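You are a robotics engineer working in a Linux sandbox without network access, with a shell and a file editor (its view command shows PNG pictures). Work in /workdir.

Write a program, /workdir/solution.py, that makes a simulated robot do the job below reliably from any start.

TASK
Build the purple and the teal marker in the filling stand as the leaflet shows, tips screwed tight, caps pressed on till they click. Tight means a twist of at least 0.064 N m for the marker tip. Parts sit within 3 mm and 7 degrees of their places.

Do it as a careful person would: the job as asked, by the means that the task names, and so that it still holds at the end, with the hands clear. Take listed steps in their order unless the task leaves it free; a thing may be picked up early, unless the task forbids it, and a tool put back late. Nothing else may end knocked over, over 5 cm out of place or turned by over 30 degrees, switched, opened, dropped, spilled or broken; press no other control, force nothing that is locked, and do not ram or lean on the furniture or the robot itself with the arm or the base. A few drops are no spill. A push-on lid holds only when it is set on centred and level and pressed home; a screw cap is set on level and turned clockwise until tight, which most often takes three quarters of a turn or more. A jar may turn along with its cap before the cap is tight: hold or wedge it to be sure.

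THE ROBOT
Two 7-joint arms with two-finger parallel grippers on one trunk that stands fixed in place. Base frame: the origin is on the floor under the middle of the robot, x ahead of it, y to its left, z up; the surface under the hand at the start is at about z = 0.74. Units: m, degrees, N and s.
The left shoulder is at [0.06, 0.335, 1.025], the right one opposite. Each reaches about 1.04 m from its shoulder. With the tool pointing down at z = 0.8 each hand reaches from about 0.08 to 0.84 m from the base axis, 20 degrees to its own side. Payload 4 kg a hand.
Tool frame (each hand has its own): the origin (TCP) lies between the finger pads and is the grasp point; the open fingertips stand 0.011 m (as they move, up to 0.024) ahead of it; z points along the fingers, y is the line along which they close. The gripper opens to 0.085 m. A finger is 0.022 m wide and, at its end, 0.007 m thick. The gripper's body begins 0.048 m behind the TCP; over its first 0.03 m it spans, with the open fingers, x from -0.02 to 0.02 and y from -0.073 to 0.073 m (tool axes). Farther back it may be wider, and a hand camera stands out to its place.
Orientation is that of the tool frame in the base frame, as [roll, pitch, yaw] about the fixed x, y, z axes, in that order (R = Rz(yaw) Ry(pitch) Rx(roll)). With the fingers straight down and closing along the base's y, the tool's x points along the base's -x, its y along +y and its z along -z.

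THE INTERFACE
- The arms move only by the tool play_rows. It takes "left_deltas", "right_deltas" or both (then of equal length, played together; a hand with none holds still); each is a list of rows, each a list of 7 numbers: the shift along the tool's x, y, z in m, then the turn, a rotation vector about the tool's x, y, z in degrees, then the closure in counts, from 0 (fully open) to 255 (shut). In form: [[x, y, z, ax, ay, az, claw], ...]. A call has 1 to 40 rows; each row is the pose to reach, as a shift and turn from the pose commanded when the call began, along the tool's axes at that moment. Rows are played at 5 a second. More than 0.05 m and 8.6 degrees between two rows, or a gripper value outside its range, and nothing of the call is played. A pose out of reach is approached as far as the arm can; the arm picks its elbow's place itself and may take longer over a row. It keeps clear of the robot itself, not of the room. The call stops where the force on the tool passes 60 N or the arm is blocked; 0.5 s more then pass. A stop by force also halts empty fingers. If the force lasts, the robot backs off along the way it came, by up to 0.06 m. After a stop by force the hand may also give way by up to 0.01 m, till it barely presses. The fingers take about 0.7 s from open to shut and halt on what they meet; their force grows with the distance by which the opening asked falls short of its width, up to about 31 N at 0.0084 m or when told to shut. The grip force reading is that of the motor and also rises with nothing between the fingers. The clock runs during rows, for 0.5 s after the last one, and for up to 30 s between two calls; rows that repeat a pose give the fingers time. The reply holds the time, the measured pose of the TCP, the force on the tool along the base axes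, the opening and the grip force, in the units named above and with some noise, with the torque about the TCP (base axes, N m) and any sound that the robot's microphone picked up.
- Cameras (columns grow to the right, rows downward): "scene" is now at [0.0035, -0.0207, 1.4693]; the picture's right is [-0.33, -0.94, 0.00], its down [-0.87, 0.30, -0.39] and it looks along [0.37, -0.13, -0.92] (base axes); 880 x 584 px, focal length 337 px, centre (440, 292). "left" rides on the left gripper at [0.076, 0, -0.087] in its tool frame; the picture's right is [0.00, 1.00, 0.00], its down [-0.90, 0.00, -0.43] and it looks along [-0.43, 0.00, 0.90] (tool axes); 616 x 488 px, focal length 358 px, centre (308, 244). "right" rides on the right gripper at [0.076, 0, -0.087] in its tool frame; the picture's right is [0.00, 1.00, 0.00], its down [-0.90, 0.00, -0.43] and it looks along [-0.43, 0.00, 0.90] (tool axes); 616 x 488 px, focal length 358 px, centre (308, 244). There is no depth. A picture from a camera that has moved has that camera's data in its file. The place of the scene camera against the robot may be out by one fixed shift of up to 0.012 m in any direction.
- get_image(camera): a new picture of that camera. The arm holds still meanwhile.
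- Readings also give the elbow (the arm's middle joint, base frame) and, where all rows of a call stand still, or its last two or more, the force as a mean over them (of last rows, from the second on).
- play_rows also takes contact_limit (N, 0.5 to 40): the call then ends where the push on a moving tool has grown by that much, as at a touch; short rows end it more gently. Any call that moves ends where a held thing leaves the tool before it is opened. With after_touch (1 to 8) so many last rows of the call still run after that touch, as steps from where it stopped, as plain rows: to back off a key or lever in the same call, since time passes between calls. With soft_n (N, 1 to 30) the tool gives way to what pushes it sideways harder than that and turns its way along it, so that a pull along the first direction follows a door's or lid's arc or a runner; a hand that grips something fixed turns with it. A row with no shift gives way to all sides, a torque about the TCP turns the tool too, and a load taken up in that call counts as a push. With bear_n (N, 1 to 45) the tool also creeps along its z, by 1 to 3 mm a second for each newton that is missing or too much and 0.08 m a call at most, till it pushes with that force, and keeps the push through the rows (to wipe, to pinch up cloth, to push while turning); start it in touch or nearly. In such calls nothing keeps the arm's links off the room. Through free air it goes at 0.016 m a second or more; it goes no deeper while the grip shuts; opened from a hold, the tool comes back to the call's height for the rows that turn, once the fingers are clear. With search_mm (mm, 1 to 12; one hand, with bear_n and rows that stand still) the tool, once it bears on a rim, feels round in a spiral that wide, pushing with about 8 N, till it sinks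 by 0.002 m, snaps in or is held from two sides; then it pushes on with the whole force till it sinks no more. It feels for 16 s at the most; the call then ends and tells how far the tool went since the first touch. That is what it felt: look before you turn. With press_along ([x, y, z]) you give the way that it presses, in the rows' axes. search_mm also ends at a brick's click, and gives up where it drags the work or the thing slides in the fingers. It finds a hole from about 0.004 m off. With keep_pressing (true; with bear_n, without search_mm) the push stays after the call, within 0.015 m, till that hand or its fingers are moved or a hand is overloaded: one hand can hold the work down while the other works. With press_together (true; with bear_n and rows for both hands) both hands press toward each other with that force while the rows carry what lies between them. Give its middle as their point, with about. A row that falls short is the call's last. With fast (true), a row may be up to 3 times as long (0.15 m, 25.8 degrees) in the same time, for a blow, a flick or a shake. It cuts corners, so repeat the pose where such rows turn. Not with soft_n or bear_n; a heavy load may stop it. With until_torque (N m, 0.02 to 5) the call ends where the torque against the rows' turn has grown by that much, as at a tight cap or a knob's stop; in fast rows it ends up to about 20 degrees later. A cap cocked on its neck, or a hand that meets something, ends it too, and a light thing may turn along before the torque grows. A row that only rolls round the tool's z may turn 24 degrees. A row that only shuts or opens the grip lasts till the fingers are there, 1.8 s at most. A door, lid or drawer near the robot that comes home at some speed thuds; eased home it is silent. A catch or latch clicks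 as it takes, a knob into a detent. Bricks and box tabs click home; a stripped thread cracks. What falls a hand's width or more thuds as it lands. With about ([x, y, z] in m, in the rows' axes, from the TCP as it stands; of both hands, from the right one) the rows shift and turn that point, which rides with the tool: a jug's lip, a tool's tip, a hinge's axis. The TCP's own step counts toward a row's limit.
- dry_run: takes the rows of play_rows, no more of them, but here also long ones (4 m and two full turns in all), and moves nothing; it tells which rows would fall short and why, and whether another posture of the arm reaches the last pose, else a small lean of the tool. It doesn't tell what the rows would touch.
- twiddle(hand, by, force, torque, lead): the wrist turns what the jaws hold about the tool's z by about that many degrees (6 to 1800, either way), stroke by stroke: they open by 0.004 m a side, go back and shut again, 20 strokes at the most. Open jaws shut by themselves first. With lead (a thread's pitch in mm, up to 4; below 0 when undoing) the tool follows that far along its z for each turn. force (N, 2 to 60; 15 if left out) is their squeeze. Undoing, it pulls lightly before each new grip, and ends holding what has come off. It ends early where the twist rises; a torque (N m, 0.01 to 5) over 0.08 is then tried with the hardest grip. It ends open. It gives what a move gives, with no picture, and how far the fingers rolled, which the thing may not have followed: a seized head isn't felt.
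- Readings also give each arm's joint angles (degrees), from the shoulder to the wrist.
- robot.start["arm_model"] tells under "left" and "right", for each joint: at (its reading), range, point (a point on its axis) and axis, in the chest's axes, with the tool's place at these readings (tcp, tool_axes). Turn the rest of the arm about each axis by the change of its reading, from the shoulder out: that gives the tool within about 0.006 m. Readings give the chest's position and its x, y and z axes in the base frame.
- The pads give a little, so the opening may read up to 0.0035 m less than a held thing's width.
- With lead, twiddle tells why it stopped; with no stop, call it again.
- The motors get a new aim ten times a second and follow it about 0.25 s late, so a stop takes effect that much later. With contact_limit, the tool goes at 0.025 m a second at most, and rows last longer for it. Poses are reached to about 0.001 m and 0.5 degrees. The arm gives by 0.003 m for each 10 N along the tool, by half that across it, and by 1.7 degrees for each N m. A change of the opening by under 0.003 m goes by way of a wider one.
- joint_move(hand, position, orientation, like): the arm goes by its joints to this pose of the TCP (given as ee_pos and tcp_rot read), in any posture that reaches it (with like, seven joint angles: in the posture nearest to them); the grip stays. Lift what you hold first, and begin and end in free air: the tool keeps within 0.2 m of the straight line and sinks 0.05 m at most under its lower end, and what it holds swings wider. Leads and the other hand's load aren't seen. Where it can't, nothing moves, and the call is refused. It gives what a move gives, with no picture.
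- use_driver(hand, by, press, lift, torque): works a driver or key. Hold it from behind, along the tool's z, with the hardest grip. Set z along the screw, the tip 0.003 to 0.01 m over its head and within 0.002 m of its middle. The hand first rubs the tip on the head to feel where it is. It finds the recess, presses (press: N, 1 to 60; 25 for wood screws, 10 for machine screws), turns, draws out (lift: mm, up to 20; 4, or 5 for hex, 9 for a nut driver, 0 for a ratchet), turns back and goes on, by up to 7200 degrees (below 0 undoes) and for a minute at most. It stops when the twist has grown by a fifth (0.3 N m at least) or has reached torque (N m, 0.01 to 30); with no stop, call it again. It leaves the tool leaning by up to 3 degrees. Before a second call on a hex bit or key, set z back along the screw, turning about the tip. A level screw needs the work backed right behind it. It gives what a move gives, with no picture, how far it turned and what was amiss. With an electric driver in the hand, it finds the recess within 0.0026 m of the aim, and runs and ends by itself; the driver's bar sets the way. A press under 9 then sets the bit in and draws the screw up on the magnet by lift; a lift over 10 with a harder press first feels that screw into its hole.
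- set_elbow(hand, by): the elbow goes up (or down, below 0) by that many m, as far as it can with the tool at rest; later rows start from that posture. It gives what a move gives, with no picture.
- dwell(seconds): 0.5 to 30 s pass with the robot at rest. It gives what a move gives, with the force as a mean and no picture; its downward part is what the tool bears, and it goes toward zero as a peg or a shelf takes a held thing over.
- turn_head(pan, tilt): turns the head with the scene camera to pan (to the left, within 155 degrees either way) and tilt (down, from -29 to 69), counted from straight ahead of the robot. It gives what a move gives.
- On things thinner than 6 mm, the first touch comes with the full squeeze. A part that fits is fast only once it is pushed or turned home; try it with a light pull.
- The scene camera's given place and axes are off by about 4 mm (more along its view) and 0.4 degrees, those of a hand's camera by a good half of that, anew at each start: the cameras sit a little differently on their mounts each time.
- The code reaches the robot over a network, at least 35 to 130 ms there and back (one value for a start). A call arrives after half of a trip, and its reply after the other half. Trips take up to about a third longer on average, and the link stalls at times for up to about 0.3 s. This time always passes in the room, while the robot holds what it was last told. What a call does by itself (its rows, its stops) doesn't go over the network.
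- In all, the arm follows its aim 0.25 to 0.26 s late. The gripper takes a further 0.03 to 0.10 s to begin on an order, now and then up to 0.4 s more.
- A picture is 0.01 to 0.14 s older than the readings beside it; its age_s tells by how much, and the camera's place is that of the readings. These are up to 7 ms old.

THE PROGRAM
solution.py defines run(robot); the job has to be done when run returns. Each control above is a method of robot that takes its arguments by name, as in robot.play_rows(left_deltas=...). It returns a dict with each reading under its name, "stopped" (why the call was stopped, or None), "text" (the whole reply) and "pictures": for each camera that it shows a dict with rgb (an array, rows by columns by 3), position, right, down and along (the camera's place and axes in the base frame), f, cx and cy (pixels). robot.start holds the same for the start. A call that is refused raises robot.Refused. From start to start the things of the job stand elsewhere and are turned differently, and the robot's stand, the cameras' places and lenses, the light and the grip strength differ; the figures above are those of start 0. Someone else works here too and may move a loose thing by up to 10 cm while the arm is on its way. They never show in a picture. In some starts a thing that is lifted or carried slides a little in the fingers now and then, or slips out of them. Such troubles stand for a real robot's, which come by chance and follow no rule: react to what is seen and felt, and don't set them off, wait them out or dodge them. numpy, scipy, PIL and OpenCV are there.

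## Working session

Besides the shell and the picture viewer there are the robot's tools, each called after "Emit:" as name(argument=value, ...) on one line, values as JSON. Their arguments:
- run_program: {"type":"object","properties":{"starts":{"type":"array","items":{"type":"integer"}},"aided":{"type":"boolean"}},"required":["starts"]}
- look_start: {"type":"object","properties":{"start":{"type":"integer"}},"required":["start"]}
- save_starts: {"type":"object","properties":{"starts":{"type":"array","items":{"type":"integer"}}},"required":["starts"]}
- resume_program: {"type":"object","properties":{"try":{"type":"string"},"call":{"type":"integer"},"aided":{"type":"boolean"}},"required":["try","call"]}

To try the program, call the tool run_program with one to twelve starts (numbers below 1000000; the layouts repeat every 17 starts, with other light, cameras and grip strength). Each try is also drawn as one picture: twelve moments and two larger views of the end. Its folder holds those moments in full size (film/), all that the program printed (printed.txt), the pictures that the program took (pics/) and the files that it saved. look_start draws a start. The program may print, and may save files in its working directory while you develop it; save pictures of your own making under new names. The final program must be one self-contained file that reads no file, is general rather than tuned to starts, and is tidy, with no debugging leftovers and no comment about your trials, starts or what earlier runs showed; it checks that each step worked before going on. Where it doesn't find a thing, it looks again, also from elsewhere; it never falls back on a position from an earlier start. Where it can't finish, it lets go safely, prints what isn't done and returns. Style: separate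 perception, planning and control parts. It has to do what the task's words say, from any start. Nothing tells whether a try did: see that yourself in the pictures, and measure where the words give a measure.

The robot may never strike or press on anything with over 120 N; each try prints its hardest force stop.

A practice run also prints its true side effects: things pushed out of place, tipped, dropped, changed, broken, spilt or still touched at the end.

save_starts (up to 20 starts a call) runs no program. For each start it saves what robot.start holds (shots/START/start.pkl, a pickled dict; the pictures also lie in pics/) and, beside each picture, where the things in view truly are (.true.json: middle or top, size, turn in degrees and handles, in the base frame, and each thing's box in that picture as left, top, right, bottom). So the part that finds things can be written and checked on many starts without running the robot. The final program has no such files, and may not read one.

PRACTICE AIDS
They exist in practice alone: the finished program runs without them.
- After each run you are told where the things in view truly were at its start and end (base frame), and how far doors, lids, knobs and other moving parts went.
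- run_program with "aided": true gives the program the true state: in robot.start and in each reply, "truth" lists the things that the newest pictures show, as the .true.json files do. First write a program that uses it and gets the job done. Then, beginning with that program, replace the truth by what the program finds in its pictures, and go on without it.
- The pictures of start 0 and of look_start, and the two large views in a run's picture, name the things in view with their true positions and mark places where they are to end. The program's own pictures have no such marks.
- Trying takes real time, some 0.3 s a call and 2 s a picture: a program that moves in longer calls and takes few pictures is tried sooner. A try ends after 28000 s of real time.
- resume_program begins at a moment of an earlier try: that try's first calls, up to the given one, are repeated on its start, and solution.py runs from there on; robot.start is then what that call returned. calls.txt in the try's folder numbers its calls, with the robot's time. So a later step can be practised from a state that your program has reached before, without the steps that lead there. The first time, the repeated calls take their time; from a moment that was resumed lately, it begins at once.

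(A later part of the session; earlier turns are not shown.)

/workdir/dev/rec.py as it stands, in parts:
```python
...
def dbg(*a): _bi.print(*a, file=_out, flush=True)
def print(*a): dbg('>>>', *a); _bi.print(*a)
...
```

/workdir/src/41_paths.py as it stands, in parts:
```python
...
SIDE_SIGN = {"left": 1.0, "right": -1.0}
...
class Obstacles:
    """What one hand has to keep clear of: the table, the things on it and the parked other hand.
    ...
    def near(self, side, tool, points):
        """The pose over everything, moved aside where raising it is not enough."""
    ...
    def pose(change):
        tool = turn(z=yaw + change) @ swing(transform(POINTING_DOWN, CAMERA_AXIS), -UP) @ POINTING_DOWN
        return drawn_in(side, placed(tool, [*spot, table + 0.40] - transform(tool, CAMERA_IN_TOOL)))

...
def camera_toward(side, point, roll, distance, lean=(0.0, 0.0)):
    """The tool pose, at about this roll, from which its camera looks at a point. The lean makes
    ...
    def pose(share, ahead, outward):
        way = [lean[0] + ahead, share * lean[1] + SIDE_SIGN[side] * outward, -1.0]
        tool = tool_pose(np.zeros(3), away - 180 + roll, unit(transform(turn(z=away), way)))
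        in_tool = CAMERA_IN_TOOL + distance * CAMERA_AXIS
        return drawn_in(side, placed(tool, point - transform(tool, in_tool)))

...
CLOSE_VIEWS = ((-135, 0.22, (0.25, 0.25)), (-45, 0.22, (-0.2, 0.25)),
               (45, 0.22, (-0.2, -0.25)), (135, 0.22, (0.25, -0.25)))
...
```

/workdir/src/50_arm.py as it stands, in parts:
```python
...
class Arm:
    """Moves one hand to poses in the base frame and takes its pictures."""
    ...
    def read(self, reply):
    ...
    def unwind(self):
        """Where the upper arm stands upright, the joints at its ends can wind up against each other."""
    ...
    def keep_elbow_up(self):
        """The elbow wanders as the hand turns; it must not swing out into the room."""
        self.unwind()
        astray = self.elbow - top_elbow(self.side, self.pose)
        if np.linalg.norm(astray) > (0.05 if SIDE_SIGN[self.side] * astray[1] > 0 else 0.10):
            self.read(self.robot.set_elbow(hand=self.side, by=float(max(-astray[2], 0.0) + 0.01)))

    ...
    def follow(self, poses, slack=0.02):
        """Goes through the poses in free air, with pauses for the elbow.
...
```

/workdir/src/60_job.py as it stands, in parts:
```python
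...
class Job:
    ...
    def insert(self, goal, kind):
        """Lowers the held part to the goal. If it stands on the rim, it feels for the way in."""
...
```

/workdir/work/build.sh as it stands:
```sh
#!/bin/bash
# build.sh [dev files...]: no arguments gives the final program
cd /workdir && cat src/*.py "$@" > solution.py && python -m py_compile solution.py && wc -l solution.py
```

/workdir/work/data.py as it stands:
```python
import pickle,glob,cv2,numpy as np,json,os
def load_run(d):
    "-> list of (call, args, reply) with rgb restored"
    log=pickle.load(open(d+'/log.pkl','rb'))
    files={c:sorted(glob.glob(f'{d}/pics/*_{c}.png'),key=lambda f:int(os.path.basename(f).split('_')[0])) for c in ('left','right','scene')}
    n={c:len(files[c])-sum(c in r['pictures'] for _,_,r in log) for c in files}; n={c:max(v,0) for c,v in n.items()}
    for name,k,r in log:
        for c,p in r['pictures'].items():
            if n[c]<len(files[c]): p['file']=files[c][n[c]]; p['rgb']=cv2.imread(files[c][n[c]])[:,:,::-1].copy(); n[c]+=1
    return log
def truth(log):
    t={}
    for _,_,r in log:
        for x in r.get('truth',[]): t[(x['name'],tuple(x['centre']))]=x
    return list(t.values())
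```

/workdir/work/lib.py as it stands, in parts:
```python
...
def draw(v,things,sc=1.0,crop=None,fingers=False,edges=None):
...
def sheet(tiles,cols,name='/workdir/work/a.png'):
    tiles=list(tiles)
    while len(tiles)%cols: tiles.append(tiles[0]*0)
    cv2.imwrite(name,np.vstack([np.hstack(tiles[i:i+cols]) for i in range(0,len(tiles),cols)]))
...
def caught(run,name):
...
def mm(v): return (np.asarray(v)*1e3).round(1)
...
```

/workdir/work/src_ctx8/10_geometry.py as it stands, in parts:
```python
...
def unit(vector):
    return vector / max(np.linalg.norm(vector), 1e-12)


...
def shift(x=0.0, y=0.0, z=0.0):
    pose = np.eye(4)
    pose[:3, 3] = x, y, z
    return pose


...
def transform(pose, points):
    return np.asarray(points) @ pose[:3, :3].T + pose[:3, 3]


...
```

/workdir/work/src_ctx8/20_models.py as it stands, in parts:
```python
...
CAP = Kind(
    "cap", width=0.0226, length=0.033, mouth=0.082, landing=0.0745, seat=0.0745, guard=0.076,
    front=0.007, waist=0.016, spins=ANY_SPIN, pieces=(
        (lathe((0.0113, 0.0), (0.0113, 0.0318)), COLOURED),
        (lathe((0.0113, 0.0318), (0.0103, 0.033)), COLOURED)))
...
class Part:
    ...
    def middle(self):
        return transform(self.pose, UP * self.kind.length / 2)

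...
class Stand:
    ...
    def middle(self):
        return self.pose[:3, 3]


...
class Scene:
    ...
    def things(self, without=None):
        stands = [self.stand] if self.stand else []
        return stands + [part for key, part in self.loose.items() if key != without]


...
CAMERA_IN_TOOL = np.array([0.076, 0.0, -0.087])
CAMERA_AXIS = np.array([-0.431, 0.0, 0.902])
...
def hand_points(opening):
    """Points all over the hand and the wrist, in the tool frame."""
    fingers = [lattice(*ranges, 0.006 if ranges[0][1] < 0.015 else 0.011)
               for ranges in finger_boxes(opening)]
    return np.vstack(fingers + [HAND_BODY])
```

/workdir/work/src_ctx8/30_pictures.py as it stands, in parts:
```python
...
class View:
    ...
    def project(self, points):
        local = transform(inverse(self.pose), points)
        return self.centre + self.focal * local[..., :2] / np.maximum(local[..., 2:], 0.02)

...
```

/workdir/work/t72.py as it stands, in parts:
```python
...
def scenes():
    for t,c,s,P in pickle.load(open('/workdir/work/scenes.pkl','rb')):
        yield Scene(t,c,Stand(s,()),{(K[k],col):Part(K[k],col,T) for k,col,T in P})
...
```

```bash
cd /workdir; cat dev/resume.py; sed -n 250,262p runs/035_start0/calls.txt; ls runs/035_start0 | head
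```

```text
# ---- development only: go on from the middle of an earlier try, with one part ----
_B = [(BARREL, 'purple'), (BARREL, 'teal')]; _C = [(CARTRIDGE, 'purple'), (CARTRIDGE, 'teal')]
_T = [(TIP, 'purple'), (TIP, 'teal')]
_run1 = _run
def _run(robot):
    robot.start = dict(robot.start); robot.start['pictures'] = {s: robot.get_image(camera=s)['pictures'][s] for s in SIDE_SIGN}
    robot.start.setdefault('arm_model', _MODEL)
    done, todo = CASES[min(CASES, key=lambda t: abs(t - robot.start['time']))]
    job = Job(robot); stand = Stand(np.eye(4))
    for key in done: stand = stand.with_marker(key[1], [*stand.marker(key[1]), stand.seat(*key)])
    find = _G['find_stand']; _G['find_stand'] = lambda v, t, built: find(v, t, built or stand.built)
    job.use('right')
    for key in todo: job.fit_part(key); print(key[1], key[0].name, key in job.finished)
CASES = {845.6: (_B + _C + _T[:1], _T[1:]), 1026.9: (_B + _C + _T[1:], _T[:1])}
_MODEL = {'left': {'at': [-0.57, 28.19, -32.33, 77.4, 14.97, 78.47, 148.38], 'range': [[-175.0, 175.0], [-126.0, 126.0], [-175.0, 175.0], [2.0, 145.0], [-175.0, 175.0], [-117.0, 117.0], [-175.0, 175.0]], 'point': [[0.06, 0.33, -0.1284], [0.0599, 0.3354, 0.0], [0.1593, 0.3427, 0.1854], [0.2557, 0.3383, 0.3725], [0.4268, 0.2258, 0.333], [0.5151, 0.1713, 0.3121], [0.5155, 0.1709, 0.1446]], 'axis': [[0.0, 0.0, -1.0], [-0.0099, 1.0, 0.0], [0.4724, 0.0047, 0.8814], [0.463, 0.8496, -0.2526], [0.835, -0.5137, -0.1972], [0.5241, 0.8517, 0.0006], [0.0027, -0.0009, -1.0]], 'slides': [False, False, False, False, False, False, False], 'tcp': [0.5159, 0.1708, 0.0026], 'tool_axes': [[-1.0, -0.0003, -0.0027], [-0.0003, 1.0, -0.0009], [0.0027, -0.0009, -1.0]]}, 'right': {'at': [-9.38, 30.05, -46.52, 76.27, 21.49, 82.55, 144.07], 'range': [[-175.0, 175.0],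 [-126.0, 126.0], [-175.0, 175.0], [2.0, 145.0], [-175.0, 175.0], [-117.0, 117.0], [-175.0, 175.0]], 'point': [[0.06, -0.33, -0.1284], [0.0591, -0.3353, 0.0], [0.162, -0.3588, 0.1821], [0.2628, -0.371, 0.3665], [0.4269, -0.2447, 0.3419], [0.5118, -0.1829, 0.3282], [0.5118, -0.1827, 0.1607]], 'axis': [[0.0, 0.0, 1.0], [0.163, 0.9866, 0.0], [-0.4941, 0.0816, -0.8656], [-0.5076, 0.7812, 0.3634], [-0.8029, -0.5819, 0.1293], [-0.5868, 0.8097, 0.0001], [-0.0002, -0.0003, 1.0]], 'slides': [False, False, False, False, False, False, False], 'tcp': [0.5118, -0.1827, 0.0187], 'tool_axes': [[-1.0, 0.0, -0.0002], [0.0, 1.0, 0.0003], [0.0002, 0.0003, -1.0]]}}
250 415.8 s play_rows
251 417.3 s play_rows
252 417.4 s get_image
253 424.2 s play_rows
254 426.2 s play_rows
255 428.5 s play_rows
256 428.6 s get_image
257 430.1 s play_rows
258 431.0 s set_elbow
259 433.1 s play_rows
260 434.4 s set_elbow
261 435.2 s play_rows
262 436.3 s set_elbow
calls.txt
caught.pkl
film
film.png
log.pkl
log.txt
pics
printed.txt
solution.py
```

```bash
cd /workdir && python - <<'EOF'
s=open('dev/resume.py').read(); model=s[s.index('_MODEL = '):]
open('dev/unwind.py','w').write('''
def _run(robot):
    robot.start = dict(robot.start); robot.start['pictures'] = {s: robot.get_image(camera=s)['pictures'][s] for s in SIDE_SIGN}
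    robot.start.setdefault('arm_model', _MODEL)
    arm = Arm(robot, 'right'); dbg(arm.joints)
    arm.keep_elbow_up(); dbg(robot.last['text'])
    for p, o in (([0.44,-0.38,1.04],[176,3,-64]),([0.5,-0.39,1.04],[172,8,-50]),([0.5,-0.36,0.98],[173,12,-2]),([0.41,0.03,1.03],[180,-26,0]),([0.42,-0.24,1.04],[-163,2,-98]),([0.43,-0.38,1.04],[-170,10,-139]),([0.40,-0.38,1.04],[179,0,-85]),([0.5,-0.36,0.98],[173,12,-2])):
        T = shift(*p); T[:3,:3] = Rotation.from_euler('xyz', o, degrees=True).as_matrix(); arm.follow([T], 0.07)
'''+model)
EOF
work/build.sh dev/rec.py dev/unwind.py
```

```text
2420 solution.py
```

Emit:
resume_program(try="035_start0", call=259, aided=true)

```text
start 0: the program ran to its end; ended at 461 s after 16 calls; force stops 2, the hardest at 60 N; side effects: none; picture: runs/036_start0/film.png
truly, at the start (base frame, m): filling stand middle [0.428, 0.077, 0.759], turned 178.0 degrees; marker barrel middle [0.472, -0.019, 0.751], turned -82.0 degrees; ink cartridge middle [0.66, -0.006, 0.79], turned -69.0 degrees; marker barrel middle [0.54, -0.123, 0.751], turned -102.0 degrees; ink cartridge middle [0.64, 0.047, 0.79], turned -69.0 degrees; marker tip middle [0.696, -0.086, 0.767], turned -105.0 degrees; marker cap middle [0.619, -0.081, 0.756], turned -79.0 degrees; marker tip middle [0.731, 0.063, 0.767], turned 117.0 degrees; marker cap middle [0.641, -0.256, 0.756], turned 163.0 degrees; communion board middle [0.55, 0.295, 0.752], turned -90.0 degrees; communion cup middle [0.68, 0.185, 0.759], turned -90.0 degrees; communion cup middle [0.675, 0.25, 0.759], turned -90.0 degrees; cartridge block middle [0.65, 0.02, 0.754], turned -69.0 degrees; communion cup middle [0.68, 0.315, 0.759], turned -90.0 degrees; communion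 cup middle [0.675, 0.38, 0.759], turned -90.0 degrees; brass cross middle [0.69, 0.445, 0.792], turned -90.0 degrees
truly, at the end (base frame, m): filling stand middle [0.428, 0.077, 0.759], turned 178.0 degrees; marker barrel middle [0.471, -0.403, 0.751], turned -98.0 degrees; ink cartridge middle [0.66, -0.006, 0.79], turned -69.0 degrees; marker barrel middle [0.388, 0.078, 0.791], turned 88.0 degrees; ink cartridge middle [0.64, 0.047, 0.79], turned -69.0 degrees; marker tip middle [0.696, -0.086, 0.767], turned -105.0 degrees; marker cap middle [0.619, -0.081, 0.756], turned -79.0 degrees; marker tip middle [0.731, 0.063, 0.767], turned 117.0 degrees; marker cap middle [0.641, -0.256, 0.756], turned 163.0 degrees; communion board middle [0.55, 0.295, 0.752], turned -90.0 degrees; flask cap middle [0.515, 0.485, 0.748], turned 90.0 degrees
```

```bash
cd /workdir && cut -c1-420 runs/036_start0/log.txt | grep -v "^left_\|^right_\|^chest\|^head" | sed 's/.stops so far.*//'
```

```text
  #1 picture left
  #2 picture right
[105.6 -16.2 100.1 102.4  15.9  76.3 -94.2]
  #3 joint_move t=439.1 r 0 {'hand': 'right', 'position': [0.3964, -0.3752, 1.0432], 'orientation': [179.0, 0.5000000000000071, -84.9], 'like': [5.5, 2.8409409626901887, 0.0, 102.4, 15.9, 76.3, -94.2]} [0.3961, -0.3753, 1.0432] [179.2, 0.2, -84.7] F [0.4, -0.6, -0.5] w 0.0853 J [-6, 6, 2, 101, 0, 74, -76] E [0.1, -0.34, 1.44]  [
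time: 439.1
stops so far: 2, the hardest at 60 N
  #4 play_rows t=440.5 r 4  [0.4405, -0.3792, 1.04] [175.9, 3.3, -64.2] F [0.1, -1.1, -0.3] w 0.0853 J [-11, 15, -5, 90, 1, 80, -57] E [0.16, -0.36, 1.43]  [
  #5 play_rows t=441.9 r 4  [0.501, -0.3905, 1.0398] [172.3, 8.1, -50.0] F [0.2, 0.5, 0.2] w 0.0853 J [-12, 28, -6, 72, 3, 91, -44] E [0.25, -0.37, 1.4]  [
  #6 play_rows t=444.0 r 8  [0.4986, -0.3603, 0.9801] [172.7, 12.2, -2.1] F [-0.6, 1.1, 0.1] w 0.0853 J [-9, 31, -16, 80, 14, 83, -10] E [0.27, -0.37, 1.39]  [
  #7 play_rows t=445.6 r 5  [0.4576, -0.1835, 1.0036] [176.0, -5.3, -0.6] F [-0.1, 0.3, -0.6] w 0.0853 J [7, 17, -22, 96, 14, 66, -35] E [0.18, -0.32, 1.43]  [
  #8 play_rows t=447.2 r 5  [0.417, -0.0046, 1.0238] [179.5, -22.3, 0.0] F [-0.5, -0.5, 0.1] w 0.0853 J [36, 18, -24, 96, 31, 60, -72] E [0.17, -0.26, 1.43]  [
  #9 play_rows t=448.1 r 2  [0.4103, 0.0311, 1.0297] [179.9, -26.0, 0.0] F [-0.4, -0.3, -0.2] w 0.0853 J [42, 20, -23, 93, 36, 61, -79] E [0.17, -0.24, 1.42]  [
  #10 play_rows t=450.2 r 7  [0.4151, -0.1065, 1.0364] [-164.4, -15.6, -51.6] F [-0.5, 0.9, -0.6] w 0.0853 J [32, 7, -14, 106, 22, 55, -106] E [0.1, -0.31, 1.45]  [
  #11 play_rows t=452.6 r 8  [0.4213, -0.2395, 1.0399] [-163.0, 2.0, -97.9] F [0.0, 0.2, 0.6] w 0.0853 J [18, -1, -1, 112, 7, 54, -120] E [0.05, -0.34, 1.44]  [
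  #12 play_rows t=454.5 r 7  [0.4291, -0.3809, 1.0395] [-170.2, 9.8, -139.3] F [0.0, -0.4, 0.3] w 0.0853 J [4, 0, 13, 110, -1, 57, -131] E [0.06, -0.34, 1.44]  [
  #13 play_rows t=456.5 r 7  [0.4039, -0.3795, 1.0403] [-179.2, 0.5, -91.8] F [0.7, -0.3, 0.8] w 0.0853 J [2, 6, 12, 102, -2, 72, -81] E [0.11, -0.33, 1.44]  [
  #14 play_rows t=457.5 r 2  [0.4004, -0.3803, 1.0399] [179.2, 0.2, -85.1] F [0.2, 1.0, 0.5] w 0.0853 J [2, 6, 12, 101, -1, 74, -75] E [0.11, -0.34, 1.44]  [
  #15 play_rows t=459.4 r 7  [0.4588, -0.369, 1.0058] [173.3, 6.2, -36.3] F [0.2, -0.7, 0.2] w 0.0853 J [-1, 21, 4, 89, 1, 79, -31] E [0.21, -0.34, 1.42]  [
  #16 play_rows t=461.2 r 6  [0.4995, -0.3604, 0.9788] [172.5, 12.0, -2.5] F [0.0, 0.2, -0.6] w 0.0853 J [-1, 30, -2, 80, 8, 82, -5] E [0.27, -0.34, 1.39]  [
```

```bash
cd /workdir && sed -i "s/^SCATTER_SEED = .*/SCATTER_SEED = 2; SCATTER_SHARE = 0.75; SCATTER_ZONES = ['near', 'near', 'right', 'right', 'far', 'left']/" dev/scatter.py && work/build.sh dev/rec.py dev/hooks.py dev/scatter.py
```

```text
2509 solution.py
```

Emit:
run_program(starts=[0,13,1,2,5,8,9,12], aided=true)

```text
start 0: the program ran to its end; ended at 1406 s after 749 calls; force stops 0; side effects: none; picture: runs/037_start0/film.png
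truly, at the start (base frame, m): filling stand middle [0.428, 0.077, 0.759], turned 178.0 degrees; marker barrel middle [0.472, -0.019, 0.751], turned -82.0 degrees; ink cartridge middle [0.66, -0.006, 0.79], turned -69.0 degrees; marker barrel middle [0.54, -0.123, 0.751], turned -102.0 degrees; ink cartridge middle [0.64, 0.047, 0.79], turned -69.0 degrees; marker tip middle [0.696, -0.086, 0.767], turned -105.0 degrees; marker cap middle [0.619, -0.081, 0.756], turned -79.0 degrees; marker tip middle [0.731, 0.063, 0.767], turned 117.0 degrees; marker cap middle [0.641, -0.256, 0.756], turned 163.0 degrees; communion board middle [0.55, 0.295, 0.752], turned -90.0 degrees; communion cup middle [0.68, 0.185, 0.759], turned -90.0 degrees; communion cup middle [0.675, 0.25, 0.759], turned -90.0 degrees; cartridge block middle [0.65, 0.02, 0.754], turned -69.0 degrees; communion cup middle [0.68, 0.315, 0.759], turned -90.0 degrees; communion cup middle [0.675, 0.38, 0.759], turned -90.0 degrees; brass cross middle [0.69, 0.445, 0.792], turned -90.0 degrees
truly, at the end (base frame, m): filling stand middle [0.428, 0.077, 0.759], turned 178.0 degrees; marker barrel middle [0.467, 0.076, 0.791], turned -3.0 degrees; ink cartridge middle [0.467, 0.076, 0.804], turned 42.0 degrees; marker barrel middle [0.388, 0.079, 0.791], turned -93.0 degrees; marker tip middle [0.467, 0.076, 0.852], turned 147.0 degrees; marker cap middle [0.467, 0.076, 0.869], turned -36.0 degrees; marker tip middle [0.388, 0.079, 0.852], turned -139.0 degrees; marker cap middle [0.388, 0.079, 0.869], turned -109.0 degrees; communion board middle [0.55, 0.295, 0.752], turned -90.0 degrees; flask cap middle [0.515, 0.485, 0.748], turned 90.0 degrees
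teal barrel: it slipped out of the fingers
purple barrel: it slipped out of the fingers
purple cartridge: it slipped out of the fingers
purple cartridge: it slipped out of the fingers
teal cartridge: it slipped out of the fingers
Both markers are built.

start 13: the program ran to its end; ended at 1200 s after 652 calls; force stops 0; side effects: none; picture: runs/037_start13/film.png
truly, at the start (base frame, m): filling stand middle [0.633, -0.271, 0.759], turned 139.0 degrees; marker barrel middle [0.676, -0.009, 0.751], turned -99.0 degrees; ink cartridge middle [0.652, 0.068, 0.79], turned -91.0 degrees; marker barrel middle [0.614, -0.157, 0.751], turned -97.0 degrees; ink cartridge middle [0.652, 0.124, 0.79], turned -91.0 degrees; marker tip middle [0.546, 0.044, 0.767], turned 95.0 degrees; marker cap middle [0.546, -0.019, 0.756], turned 3.0 degrees; marker tip middle [0.64, -0.076, 0.767], turned -60.0 degrees; marker cap middle [0.587, 0.013, 0.756], turned 98.0 degrees; communion board middle [0.6, 0.295, 0.752], turned -90.0 degrees; cartridge block middle [0.652, 0.096, 0.754], turned -91.0 degrees; communion cup middle [0.73, 0.185, 0.759], turned -90.0 degrees; communion cup middle [0.725, 0.25, 0.759], turned -90.0 degrees; communion cup middle [0.73, 0.315, 0.759], turned -90.0 degrees; communion cup middle [0.725, 0.38, 0.759], turned -90.0 degrees; flask cap middle [0.565, 0.485, 0.748], turned 90.0 degrees
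truly, at the end (base frame, m): filling stand middle [0.633, -0.271, 0.759], turned 139.0 degrees; marker barrel middle [0.664, -0.297, 0.791], turned 138.0 degrees; ink cartridge middle [0.663, -0.297, 0.804], turned -166.0 degrees; marker barrel middle [0.603, -0.245, 0.791], turned -131.0 degrees; ink cartridge middle [0.603, -0.244, 0.804], turned 95.0 degrees; marker tip middle [0.664, -0.297, 0.852], turned 110.0 degrees; marker cap middle [0.664, -0.297, 0.869], turned 139.0 degrees; marker tip middle [0.603, -0.245, 0.852], turned -60.0 degrees; marker cap middle [0.603, -0.245, 0.869], turned -64.0 degrees; communion board middle [0.6, 0.295, 0.752], turned -90.0 degrees; flask cap middle [0.565, 0.485, 0.748], turned 90.0 degrees
purple tip: it slipped out of the fingers
purple tip: it is not where it was
teal tip: it slipped out of the fingers
purple cap: it slipped out of the fingers
teal cap: it slipped out of the fingers
Both markers are built.

start 1: the program ran to its end; ended at 1300 s after 688 calls; force stops 0; side effects: none; picture: runs/037_start1/film.png
truly, at the start (base frame, m): filling stand middle [0.456, 0.106, 0.759], turned 5.0 degrees; marker barrel middle [0.52, -0.045, 0.751], turned -107.0 degrees; ink cartridge middle [0.652, 0.016, 0.79], turned -94.0 degrees; marker barrel middle [0.558, -0.172, 0.751], turned -127.0 degrees; ink cartridge middle [0.656, 0.072, 0.79], turned -94.0 degrees; marker tip middle [0.509, 0.013, 0.767], turned 67.0 degrees; marker cap middle [0.692, -0.092, 0.756], turned 74.0 degrees; marker tip middle [0.379, -0.078, 0.767], turned 112.0 degrees; marker cap middle [0.738, -0.05, 0.756], turned 130.0 degrees; communion board middle [0.55, 0.295, 0.752], turned -90.0 degrees;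 communion cup middle [0.675, 0.25, 0.759], turned -90.0 degrees; communion cup middle [0.68, 0.315, 0.759], turned -90.0 degrees; communion cup middle [0.68, 0.185, 0.759], turned -90.0 degrees; communion cup middle [0.675, 0.38, 0.759], turned -90.0 degrees; flask cap middle [0.515, 0.485, 0.748], turned 90.0 degrees; juice flask middle [0.605, 0.485, 0.779], turned -90.0 degrees
truly, at the end (base frame, m): filling stand middle [0.456, 0.106, 0.759], turned 5.0 degrees; marker barrel middle [0.416, 0.103, 0.791], turned 4.0 degrees; ink cartridge middle [0.416, 0.103, 0.804], turned -93.0 degrees; marker barrel middle [0.495, 0.11, 0.791], turned 3.0 degrees; marker tip middle [0.416, 0.103, 0.852], turned -90.0 degrees; marker cap middle [0.416, 0.103, 0.869], turned 34.0 degrees; marker tip middle [0.495, 0.11, 0.852], turned -75.0 degrees; marker cap middle [0.495, 0.11, 0.869], turned -123.0 degrees; communion board middle [0.55, 0.295, 0.752], turned -90.0 degrees; flask cap middle [0.515, 0.485, 0.748], turned 90.0 degrees
purple barrel: it is not where it was
purple cartridge: it slipped out of the fingers
purple cartridge: it slipped out of the fingers
purple tip: it slipped out of the fingers
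teal tip: it slipped out of the fingers
purple cap: it slipped out of the fingers
teal cap: it slipped out of the fingers
Both markers are built.

start 2: the program ran to its end; ended at 1799 s after 960 calls; force stops 0; side effects: none; picture: runs/037_start2/film.png
truly, at the start (base frame, m): filling stand middle [0.504, 0.04, 0.759], turned -6.0 degrees; marker barrel middle [0.526, -0.044, 0.751], turned -81.0 degrees; ink cartridge middle [0.681, 0.06, 0.79], turned -88.0 degrees; marker barrel middle [0.46, -0.121, 0.751], turned -82.0 degrees; ink cartridge middle [0.679, 0.116, 0.79], turned -88.0 degrees; marker tip middle [0.656, -0.111, 0.767], turned -176.0 degrees; marker cap middle [0.639, -0.239, 0.756], turned -171.0 degrees; marker tip middle [0.571, -0.143, 0.767], turned -4.0 degrees; marker cap middle [0.647, -0.042, 0.756], turned -36.0 degrees; communion board middle [0.55, 0.295, 0.752], turned -90.0 degrees; communion cup middle [0.68, 0.185, 0.759], turned -90.0 degrees; cartridge block middle [0.68, 0.088, 0.754], turned -88.0 degrees; communion cup middle [0.675, 0.25, 0.759], turned -90.0 degrees; communion cup middle [0.68, 0.315, 0.759], turned -90.0 degrees
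truly, at the end (base frame, m): filling stand middle [0.504, 0.04, 0.759], turned -6.0 degrees; marker barrel middle [0.464, 0.044, 0.791], turned 82.0 degrees; marker barrel middle [0.544, 0.036, 0.791], turned 173.0 degrees; marker tip middle [0.464, 0.044, 0.852], turned 126.0 degrees; marker cap middle [0.464, 0.044, 0.869], turned 115.0 degrees; marker tip middle [0.544, 0.036, 0.852], turned 175.0 degrees; marker cap middle [0.544, 0.036, 0.869], turned -142.0 degrees; communion board middle [0.55, 0.296, 0.752], turned -90.0 degrees; flask cap middle [0.515, 0.485, 0.748], turned 90.0 degrees
teal barrel: it slipped out of the fingers
teal barrel: something has been moved
purple barrel: it slipped out of the fingers
purple barrel: it is not where it was
purple cartridge: it slipped out of the fingers
teal cartridge: it slipped out of the fingers
purple tip: it slipped out of the fingers
teal tip: it slipped out of the fingers
teal cap: it slipped out of the fingers
purple cap: it slipped out of the fingers
Both markers are built.

start 5: the program ran to its end; ended at 1951 s after 1057 calls; force stops 0; side effects: none; picture: runs/037_start5/film.png
truly, at the start (base frame, m): filling stand middle [0.53, 0.051, 0.759], turned 102.0 degrees; marker barrel middle [0.532, -0.06, 0.751], turned -94.0 degrees; ink cartridge middle [0.637, -0.026, 0.79], turned -89.0 degrees; marker barrel middle [0.637, -0.147, 0.751], turned -83.0 degrees; ink cartridge middle [0.636, 0.03, 0.79], turned -89.0 degrees; marker tip middle [0.678, 0.135, 0.767], turned -54.0 degrees; marker cap middle [0.709, -0.007, 0.756], turned 38.0 degrees; marker tip middle [0.502, -0.123, 0.767], turned -35.0 degrees; marker cap middle [0.496, -0.176, 0.756], turned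 10.0 degrees; communion board middle [0.55, 0.295, 0.752], turned -90.0 degrees; cartridge block middle [0.636, 0.002, 0.754], turned -89.0 degrees; communion cup middle [0.68, 0.185, 0.759], turned -90.0 degrees; communion cup middle [0.675, 0.25, 0.759], turned -90.0 degrees; communion cup middle [0.68, 0.315, 0.759], turned -90.0 degrees; communion cup middle [0.675, 0.38, 0.759], turned -90.0 degrees; flask cap middle [0.515, 0.485, 0.748], turned 90.0 degrees
truly, at the end (base frame, m): filling stand middle [0.529, 0.051, 0.759], turned 100.0 degrees; marker barrel middle [0.536, 0.012, 0.791], turned 98.0 degrees; marker barrel middle [0.522, 0.09, 0.791], turned 99.0 degrees; ink cartridge middle [0.522, 0.09, 0.804], turned 11.0 degrees; marker tip middle [0.536, 0.012, 0.852], turned 68.0 degrees; marker cap middle [0.536, 0.012, 0.869], turned -165.0 degrees; marker tip middle [0.522, 0.09, 0.852], turned 31.0 degrees; marker cap middle [0.522, 0.09, 0.869], turned -119.0 degrees; communion board middle [0.55, 0.295, 0.752], turned -90.0 degrees; flask cap middle [0.515, 0.485, 0.748], turned 90.0 degrees
teal barrel: it slipped out of the fingers
purple barrel: it slipped out of the fingers
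teal cartridge: it slipped out of the fingers
teal tip: it slipped out of the fingers
purple tip: it slipped out of the fingers
teal cap: it slipped out of the fingers
purple cap: it slipped out of the fingers
purple cap: it is not where it was
purple cap: it slipped out of the fingers
Both markers are built.

start 8: the program ran to its end; ended at 1247 s after 693 calls; force stops 0; side effects: none; picture: runs/037_start8/film.png
truly, at the start (base frame, m): filling stand middle [0.469, 0.019, 0.759], turned -9.0 degrees; marker barrel middle [0.569, -0.089, 0.751], turned -86.0 degrees; ink cartridge middle [0.68, 0.012, 0.79], turned -88.0 degrees; marker barrel middle [0.439, -0.147, 0.751], turned -81.0 degrees; ink cartridge middle [0.678, 0.068, 0.79], turned -88.0 degrees; marker tip middle [0.587, -0.171, 0.767], turned 103.0 degrees; marker cap middle [0.552, -0.225, 0.756], turned -16.0 degrees; marker tip middle [0.614, 0.131, 0.767], turned -111.0 degrees; marker cap middle [0.608, 0.032, 0.756], turned -27.0 degrees; communion board middle [0.55, 0.295, 0.752], turned -90.0 degrees; communion cup middle [0.68, 0.185, 0.759], turned -90.0 degrees; communion cup middle [0.675, 0.25, 0.759], turned -90.0 degrees; cartridge block middle [0.679, 0.04, 0.754], turned -88.0 degrees; communion cup middle [0.68, 0.315, 0.759], turned -90.0 degrees; marker leaflet middle [0.856, -0.153, 0.873], turned -92.0 degrees; communion cup middle [0.675, 0.38, 0.759], turned -90.0 degrees
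truly, at the end (base frame, m): filling stand middle [0.469, 0.019, 0.759], turned -9.0 degrees; marker barrel middle [0.43, 0.025, 0.791], turned 80.0 degrees; marker barrel middle [0.509, 0.013, 0.791], turned 170.0 degrees; marker tip middle [0.43, 0.025, 0.852], turned 25.0 degrees; marker cap middle [0.43, 0.025, 0.869], turned 112.0 degrees; marker tip middle [0.509, 0.013, 0.852], turned 38.0 degrees; marker cap middle [0.509, 0.013, 0.869], turned -51.0 degrees; communion board middle [0.55, 0.295, 0.752], turned -90.0 degrees; flask cap middle [0.515, 0.485, 0.748], turned 90.0 degrees
purple barrel: it is not where it was
purple barrel: it slipped out of the fingers
purple cartridge: it slipped out of the fingers
purple tip: it slipped out of the fingers
teal tip: it slipped out of the fingers
purple cap: it slipped out of the fingers
Both markers are built.

start 9: the program ran to its end; ended at 1522 s after 837 calls; force stops 0; side effects: none; picture: runs/037_start9/film.png
truly, at the start (base frame, m): filling stand middle [0.44, 0.089, 0.759], turned -17.0 degrees; marker barrel middle [0.475, -0.012, 0.751], turned -101.0 degrees; ink cartridge middle [0.583, 0.005, 0.79], turned -82.0 degrees; marker barrel middle [0.508, -0.123, 0.751], turned -90.0 degrees; ink cartridge middle [0.575, 0.06, 0.79], turned -82.0 degrees; marker tip middle [0.573, -0.185, 0.767], turned 163.0 degrees; marker cap middle [0.699, -0.162, 0.756], turned 175.0 degrees; marker tip middle [0.645, 0.026, 0.767], turned 81.0 degrees; marker cap middle [0.617, -0.094, 0.756], turned 5.0 degrees; communion board middle [0.55, 0.295, 0.752], turned -90.0 degrees; communion cup middle [0.675, 0.25, 0.759], turned -90.0 degrees; communion cup middle [0.68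, 0.185, 0.759], turned -90.0 degrees; communion cup middle [0.68, 0.315, 0.759], turned -90.0 degrees; cartridge block middle [0.579, 0.033, 0.754], turned -82.0 degrees; communion cup middle [0.675, 0.38, 0.759], turned -90.0 degrees; juice flask middle [0.605, 0.485, 0.779], turned -90.0 degrees
truly, at the end (base frame, m): filling stand middle [0.44, 0.089, 0.759], turned -17.0 degrees; marker barrel middle [0.402, 0.101, 0.791], turned -18.0 degrees; marker barrel middle [0.478, 0.078, 0.791], turned -107.0 degrees; marker tip middle [0.402, 0.101, 0.852], turned -93.0 degrees; marker cap middle [0.402, 0.101, 0.869], turned -143.0 degrees; marker tip middle [0.478, 0.078, 0.852], turned -90.0 degrees; marker cap middle [0.478, 0.078, 0.869], turned -152.0 degrees; communion board middle [0.55, 0.295, 0.752], turned -90.0 degrees; flask cap middle [0.515, 0.485, 0.748], turned 90.0 degrees
teal barrel: it slipped out of the fingers
purple barrel: it slipped out of the fingers
teal cartridge: it slipped out of the fingers
purple tip: it slipped out of the fingers
teal tip: it slipped out of the fingers
teal cap: it slipped out of the fingers
purple cap: it slipped out of the fingers
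Both markers are built.

start 12: the program ran to its end; ended at 1766 s after 958 calls; force stops 0; side effects: none; picture: runs/037_start12/film.png
truly, at the start (base frame, m): filling stand middle [0.506, 0.093, 0.759], turned 4.0 degrees; marker barrel middle [0.468, 0.004, 0.751], turned -62.0 degrees; ink cartridge middle [0.645, -0.003, 0.79], turned -80.0 degrees; marker barrel middle [0.696, -0.082, 0.751], turned -90.0 degrees; ink cartridge middle [0.635, 0.052, 0.79], turned -80.0 degrees; marker tip middle [0.62, -0.18, 0.767], turned 45.0 degrees; marker cap middle [0.706, 0.036, 0.756], turned 35.0 degrees; marker tip middle [0.732, 0.087, 0.767], turned -71.0 degrees; marker cap middle [0.672, -0.176, 0.756], turned 21.0 degrees; communion board middle [0.6, 0.295, 0.752], turned -90.0 degrees; cartridge block middle [0.64, 0.025, 0.754], turned -80.0 degrees
truly, at the end (base frame, m): filling stand middle [0.506, 0.093, 0.759], turned 4.0 degrees; marker barrel middle [0.466, 0.09, 0.791], turned 3.0 degrees; marker barrel middle [0.546, 0.096, 0.791], turned 2.0 degrees; marker tip middle [0.466, 0.09, 0.852], turned 62.0 degrees; marker cap middle [0.466, 0.09, 0.869], turned 91.0 degrees; marker tip middle [0.546, 0.096, 0.852], turned -14.0 degrees; marker cap middle [0.627, 0.21, 0.759], turned -1.0 degrees; flask cap middle [0.565, 0.485, 0.748], turned 90.0 degrees; communion board middle [0.6, 0.295, 0.752], turned -90.0 degrees
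teal barrel: it slipped out of the fingers
teal cartridge: it slipped out of the fingers
purple tip: it slipped out of the fingers
teal tip: it slipped out of the fingers
teal cap: it slipped out of the fingers
teal cap: there is no room for the hand
teal cap: there is no room for the hand
purple cap: it slipped out of the fingers
teal cap: there is no room for the hand
teal cap: there is no room for the hand
teal cap: there is no room for the hand
Not done: teal cap.
```

```bash
cd /workdir; grep -n "DROP\|find_stray\|>>>\|== " runs/037_start12/log.txt | tail -32 | cut -c1-220; grep -c joint_move runs/037_*/log.txt; python - <<'EOF'
import sys; sys.path.insert(0,'/workdir/work')
from lib import *
c=caught('037_start12','find_stray')
i,a,r=[x for x in c if x[1][0][1]=='teal' and x[1][0][0] is CAP][0]
print(i,r and mm(r.middle()),r and r.pose[:3,2])
sheet([draw(v,[r] if r else [],sc=440,crop=(v.project(np.array([[0.627,0.21,0.759]]))[0],70)) for v in a[1]],4)
EOF
```

```text
789:== take cost 0.4 right purple cap tool [700.6  35.5 773.3] yaw 180 tilt 24 lean 24 spin None lying False {'stretch': 0.63, 'twist': -21.92, 'bend': 39.54, 'roll': -50.58, 'room': 0.38, 'flare': -0.22, 'lead': 0.63}
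805:-- DROP far purple cap [748.   -6.7 803.2]
808:>>> purple cap: it slipped out of the fingers
811:== survey purple cap
835:== search purple cap
849:* find_stray (5.9s) ('purple cap', array([688.6,  31. , 757.4]), 'heading -39', 'TRUE-EST [ 0.4  0.  -1.4] tilt 180/179')
850:== push cost 21.1 left purple cap tool [679.9  69.8 769.4] yaw 111 tilt 24 lean -156 spin None lying False PUSH [ 24.  -63.6   0. ] {'stretch': 0.59, 'twist': -31.62, 'bend': 39.92, 'roll': -77.83, 'room': 0.47, 'fla
899:== survey purple cap
921:== search purple cap
936:* find_stray (5.6s) ('purple cap', array([693.7, -21.1, 756.5]), 'heading 115', 'TRUE-EST [ 0.3  0.1 -0.5] tilt 180/179')
937:== push cost 21.6 left purple cap tool [696.9  18.1 768.5] yaw 85 tilt 24 lean -155 spin None lying False PUSH [ -7.2 -87.7   0. ] {'stretch': 0.68, 'twist': -26.91, 'bend': 62.64, 'roll': -90.39, 'room': 0.49, 'flar
955:== survey purple cap
975:== search purple cap
990:* find_stray (4.7s) ('purple cap', array([ 688.3, -100.8,  756.9]), 'heading -65', 'TRUE-EST [-0.3 -0.2 -0.9] tilt 180/180')
991:== take cost 17.4 left purple cap tool [ 673.  -103.5  770.1] yaw 10 tilt 45 lean 135 spin None lying False {'stretch': 0.62, 'twist': 64.17, 'bend': 42.93, 'roll': -72.48, 'room': 0.27, 'flare': -0.3, 'lead': 0.62}
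1012:== lay cost 10.1 left purple cap tool [ 523.6 -146.3  766.7] yaw 90 tilt 45 lean 135 spin None lying True {'stretch': 0.53, 'twist': -80.2, 'bend': 38.59, 'roll': -128.91, 'room': 0.4, 'flare': -0.18, 'lead': 0.53}
1026:== take cost 3.0 right purple cap tool [ 523.6 -173.4  767.8] yaw 90 tilt 35 lean 55 spin None lying True {'stretch': 0.46, 'twist': 55.27, 'bend': 44.23, 'roll': -41.61, 'room': 0.51, 'flare': 0.02, 'lead': 0.46}
1047:== seat cost 0.8 right purple cap tool [471.5  73.8 882.7] yaw -71 tilt 55 lean 55 spin 285 lying False {'stretch': 0.52, 'twist': 65.95, 'bend': 64.34, 'roll': 134.41, 'room': 0.43, 'flare': -0.1, 'lead': 0.52}
1073:== inspect purple cap
1082:== survey teal cap
1103:== search teal cap
1116:* find_stray (3.8s) ('teal cap', array([627.1, 209.6, 761.2]), 'heading -87', 'TRUE-EST [-0.1  0.4 -2.2] tilt 90/98')
1117:>>> teal cap: there is no room for the hand
1120:== survey teal cap
1140:== search teal cap
1153:* find_stray (3.6s) ('teal cap', array([627.3, 210.5, 760.8]), 'heading 92', 'TRUE-EST [-0.3 -0.5 -1.8] tilt 90/84')
1154:>>> teal cap: there is no room for the hand
1157:== survey teal cap
1177:== search teal cap
1190:* find_stray (4.0s) ('teal cap', array([627.3, 210.3, 761.3]), 'heading 93', 'TRUE-EST [-0.3 -0.3 -2.3] tilt 90/82')
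1191:>>> teal cap: there is no room for the hand
1198:>>> Not done: teal cap.
runs/037_start0/log.txt:0
runs/037_start1/log.txt:0
runs/037_start12/log.txt:0
runs/037_start13/log.txt:0
runs/037_start2/log.txt:0
runs/037_start5/log.txt:0
runs/037_start8/log.txt:0
runs/037_start9/log.txt:0
567 [627.3 210.7 760.3] [ 0.038 -0.988 -0.15 ]
```

View /workdir/work/a.png

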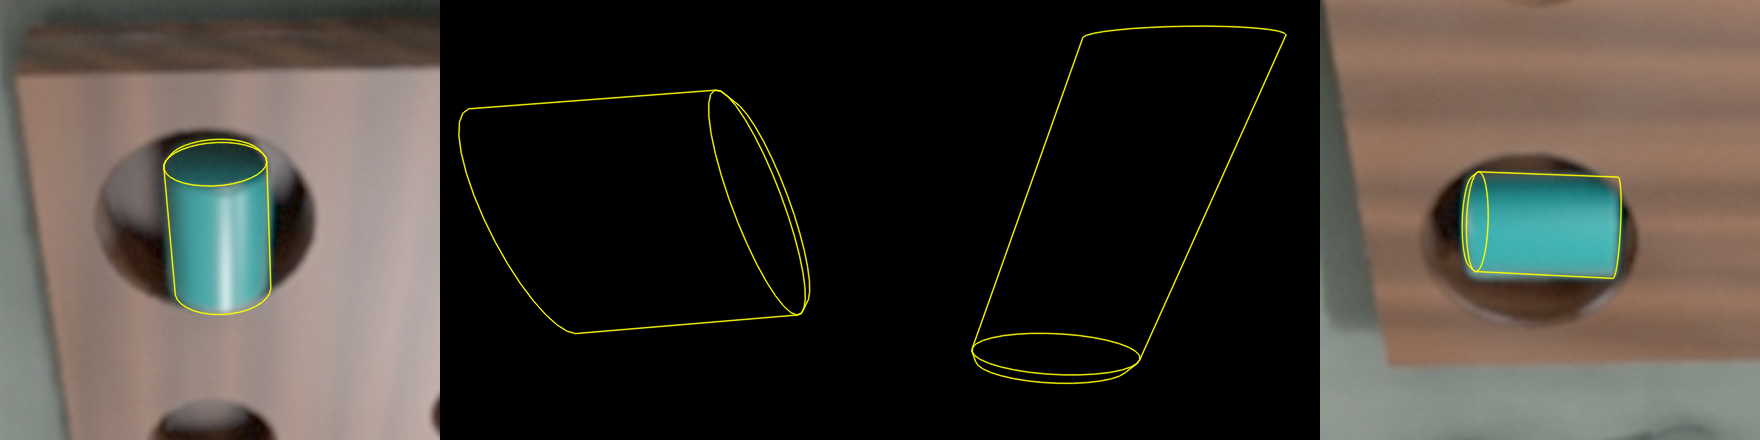

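```bash
cd /workdir && grep -n "DROP" runs/037_start12/log.txt | cut -c1-120; sed -n 1103,1116p runs/037_start12/log.txt | cut -c1-170; cat > work/t75.py <<'EOF'
import sys,time; sys.path.insert(0,'/workdir/work')
from t72 import *
pts=hand_points(0.085); sc=list(scenes())[12]
for side in SIDE_SIGN:
  obs=Obstacles(sc,sc.things(),side); ys=np.arange(0.30,-0.41,-0.1); print(side,'off-axis angle of the four close views; columns y',ys)
  for x in (0.78,0.68,0.58,0.48,0.38,0.28):
    row=[]
    for y in ys:
        spot=np.array([x,y,0.75]); o=[]
        for place in CLOSE_VIEWS:
            g=obs.near(side,camera_toward(side,spot,*place),pts)
            cam=transform(g,CAMERA_IN_TOOL); o.append('%2.0f'%np.degrees(np.arccos(unit(spot-cam)@(g[:3,:3]@CAMERA_AXIS))))
        row.append(','.join(o))
    print(x,*row,sep='  ')
EOF
python work/t75.py
```

```text
139:-- DROP right teal barrel [ 627.5 -324.4  801.7]
278:-- DROP right teal cartridge [ 616.6 -381.7  803.6]
415:-- DROP near purple tip [ 289.6 -178.4  783.5]
544:-- DROP far teal tip [ 797.8 -141.9  815. ]
685:-- DROP left teal cap [626.  189.3 795.4]
805:-- DROP far purple cap [748.   -6.7 803.2]
== search teal cap
  #879 play_rows t=1610.8 r 15  [0.5169, 0.1231, 0.9739] [-163.6, -0.1, -48.9] F [0.3, -0.6, 0.1] w 0.0851 J [50, 37, 10, 69, -6, 57, -90] E [0.23, -0.14, 1.36]  
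  #880 play_rows t=1614.2 r 14  [0.6273, 0.157, 0.9195] [179.7, 19.6, -91.1] F [0.8, 0.3, 0.1] w 0.0851 J [36, 62, 10, 31, -26, 78, -120] E [0.36, -0.11, 1.23]  
  #881 picture right
  #882 play_rows t=1617.3 r 8  [0.5689, 0.122, 0.9201] [-178.6, 14.2, -42.7] F [0.6, 0.5, -0.1] w 0.0851 J [36, 62, 4, 29, -18, 91, -77] E [0.36, -0.12, 1.22]  
  #883 play_rows t=1619.5 r 8  [0.52, 0.0877, 0.9203] [-178.3, 17.9, -0.7] F [0.5, 0.1, -0.2] w 0.0851 J [36, 63, 0, 28, -12, 103, -39] E [0.37, -0.11, 1.22]  
  #884 picture right
  #885 play_rows t=1622.1 r 8  [0.5094, 0.1007, 0.9225] [179.5, 11.5, 47.5] F [-0.4, -0.3, -0.1] w 0.0851 J [44, 62, -2, 29, 2, 101, 3] E [0.33, -0.08, 1.23]  
  #886 play_rows t=1624.2 r 8  [0.5003, 0.1071, 0.9209] [177.8, 17.4, 88.7] F [-0.5, -0.6, -1.1] w 0.0851 J [50, 61, -3, 31, 15, 100, 38] E [0.3, -0.05, 1.23]  
  #887 picture right
  #888 play_rows t=1626.7 r 8  [0.5405, 0.1653, 0.9215] [178.7, 14.1, 137.2] F [-0.2, 0.3, -0.1] w 0.0851 J [50, 62, -9, 28, 22, 90, 83] E [0.3, -0.05, 1.22]  
  #889 play_rows t=1628.9 r 8  [0.5734, 0.2124, 0.9193] [179.9, 19.6, 178.7] F [-0.8, -0.4, 0.5] w 0.0851 J [50, 62, -13, 32, 28, 77, 120] E [0.3, -0.05, 1.23]  
  #890 picture right
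* find_stray (3.8s) ('teal cap', array([627.1, 209.6, 761.2]), 'heading -87', 'TRUE-EST [-0.1  0.4 -2.2] tilt 90/98')
left off-axis angle of the four close views; columns y [ 0.3  0.2  0.1 -0.  -0.1 -0.2 -0.3 -0.4]
0.78   4,33,48,12   4,36,36,11   4,43,43, 4   4,52,52, 4   7,62,62, 7   7,73,73, 7  24,81,81,24  30,88,88,30
0.68   4, 3,11,11   4, 3, 3,11   4, 3, 3, 4   4, 2, 2, 4   4,43,43, 4   7,58,58, 7   7,71,71, 7  29,81,81,24
0.58   4, 4,27,12   4, 4, 4,12   4, 4, 4, 4   4, 3, 3, 4   4, 3, 3, 4   4,40,40, 4  13,66,58, 7   8,79,73, 7
0.48   4, 4,27,10   4, 4, 4, 4   4, 4, 4, 4   4, 4, 4, 4   4, 3, 3, 4  10,11, 3, 4  22,53,44, 4  14,60,71, 2
0.38   7, 4,22,10   4, 4, 4,12   4, 4, 4, 4   4, 4, 4, 4   4,12, 4, 4  22,21, 3, 4  19,38,46, 4  14,53,56,10
0.28   7, 4,18, 4   3, 4, 4, 3   3, 4, 4, 3   3, 4, 4, 4   3,11, 4, 4  11,18,21, 4  17,32,36, 9  17,48,47,17
right off-axis angle of the four close views; columns y [ 0.3  0.2  0.1 -0.  -0.1 -0.2 -0.3 -0.4]
0.78  24,81,81,24   7,73,73, 7   7,62,62, 7   4,52,52, 4   4,43,43, 4   4,36,36, 4   3,33,33, 4  11,39,33, 4
0.68   7,71,71, 7   7,58,58, 7   4,43,43, 4   4, 2, 2, 4   4, 3, 3, 4   4, 3, 3, 4   3, 2, 3, 4  11,11, 3, 4
0.58   7,58,66,13   4,40,40, 4   4, 3, 3, 4   4, 3, 3, 4   4, 4, 4, 4   4, 4, 4, 4  12, 4, 4, 4  22, 9, 4, 4
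0.48   4,44,53,22   4, 3,11,10   4, 3, 3, 4   4, 4, 4, 4   4, 4, 4, 4  21, 4, 4, 4  10, 4, 4, 4  21,21, 4,18
0.38   4,46,38,19   4, 3,21,22   4, 4,12, 4   4, 4, 4, 4   4, 4, 4, 4  22, 4, 4, 4  21,19, 4, 7  27,16,12, 4
0.28   9,36,32,17   4,21,18,11   4, 4,11, 3   4, 4, 4, 3   3, 4, 4, 3  12, 4, 4, 3  22,21, 4, 7  17,13,17, 2
```

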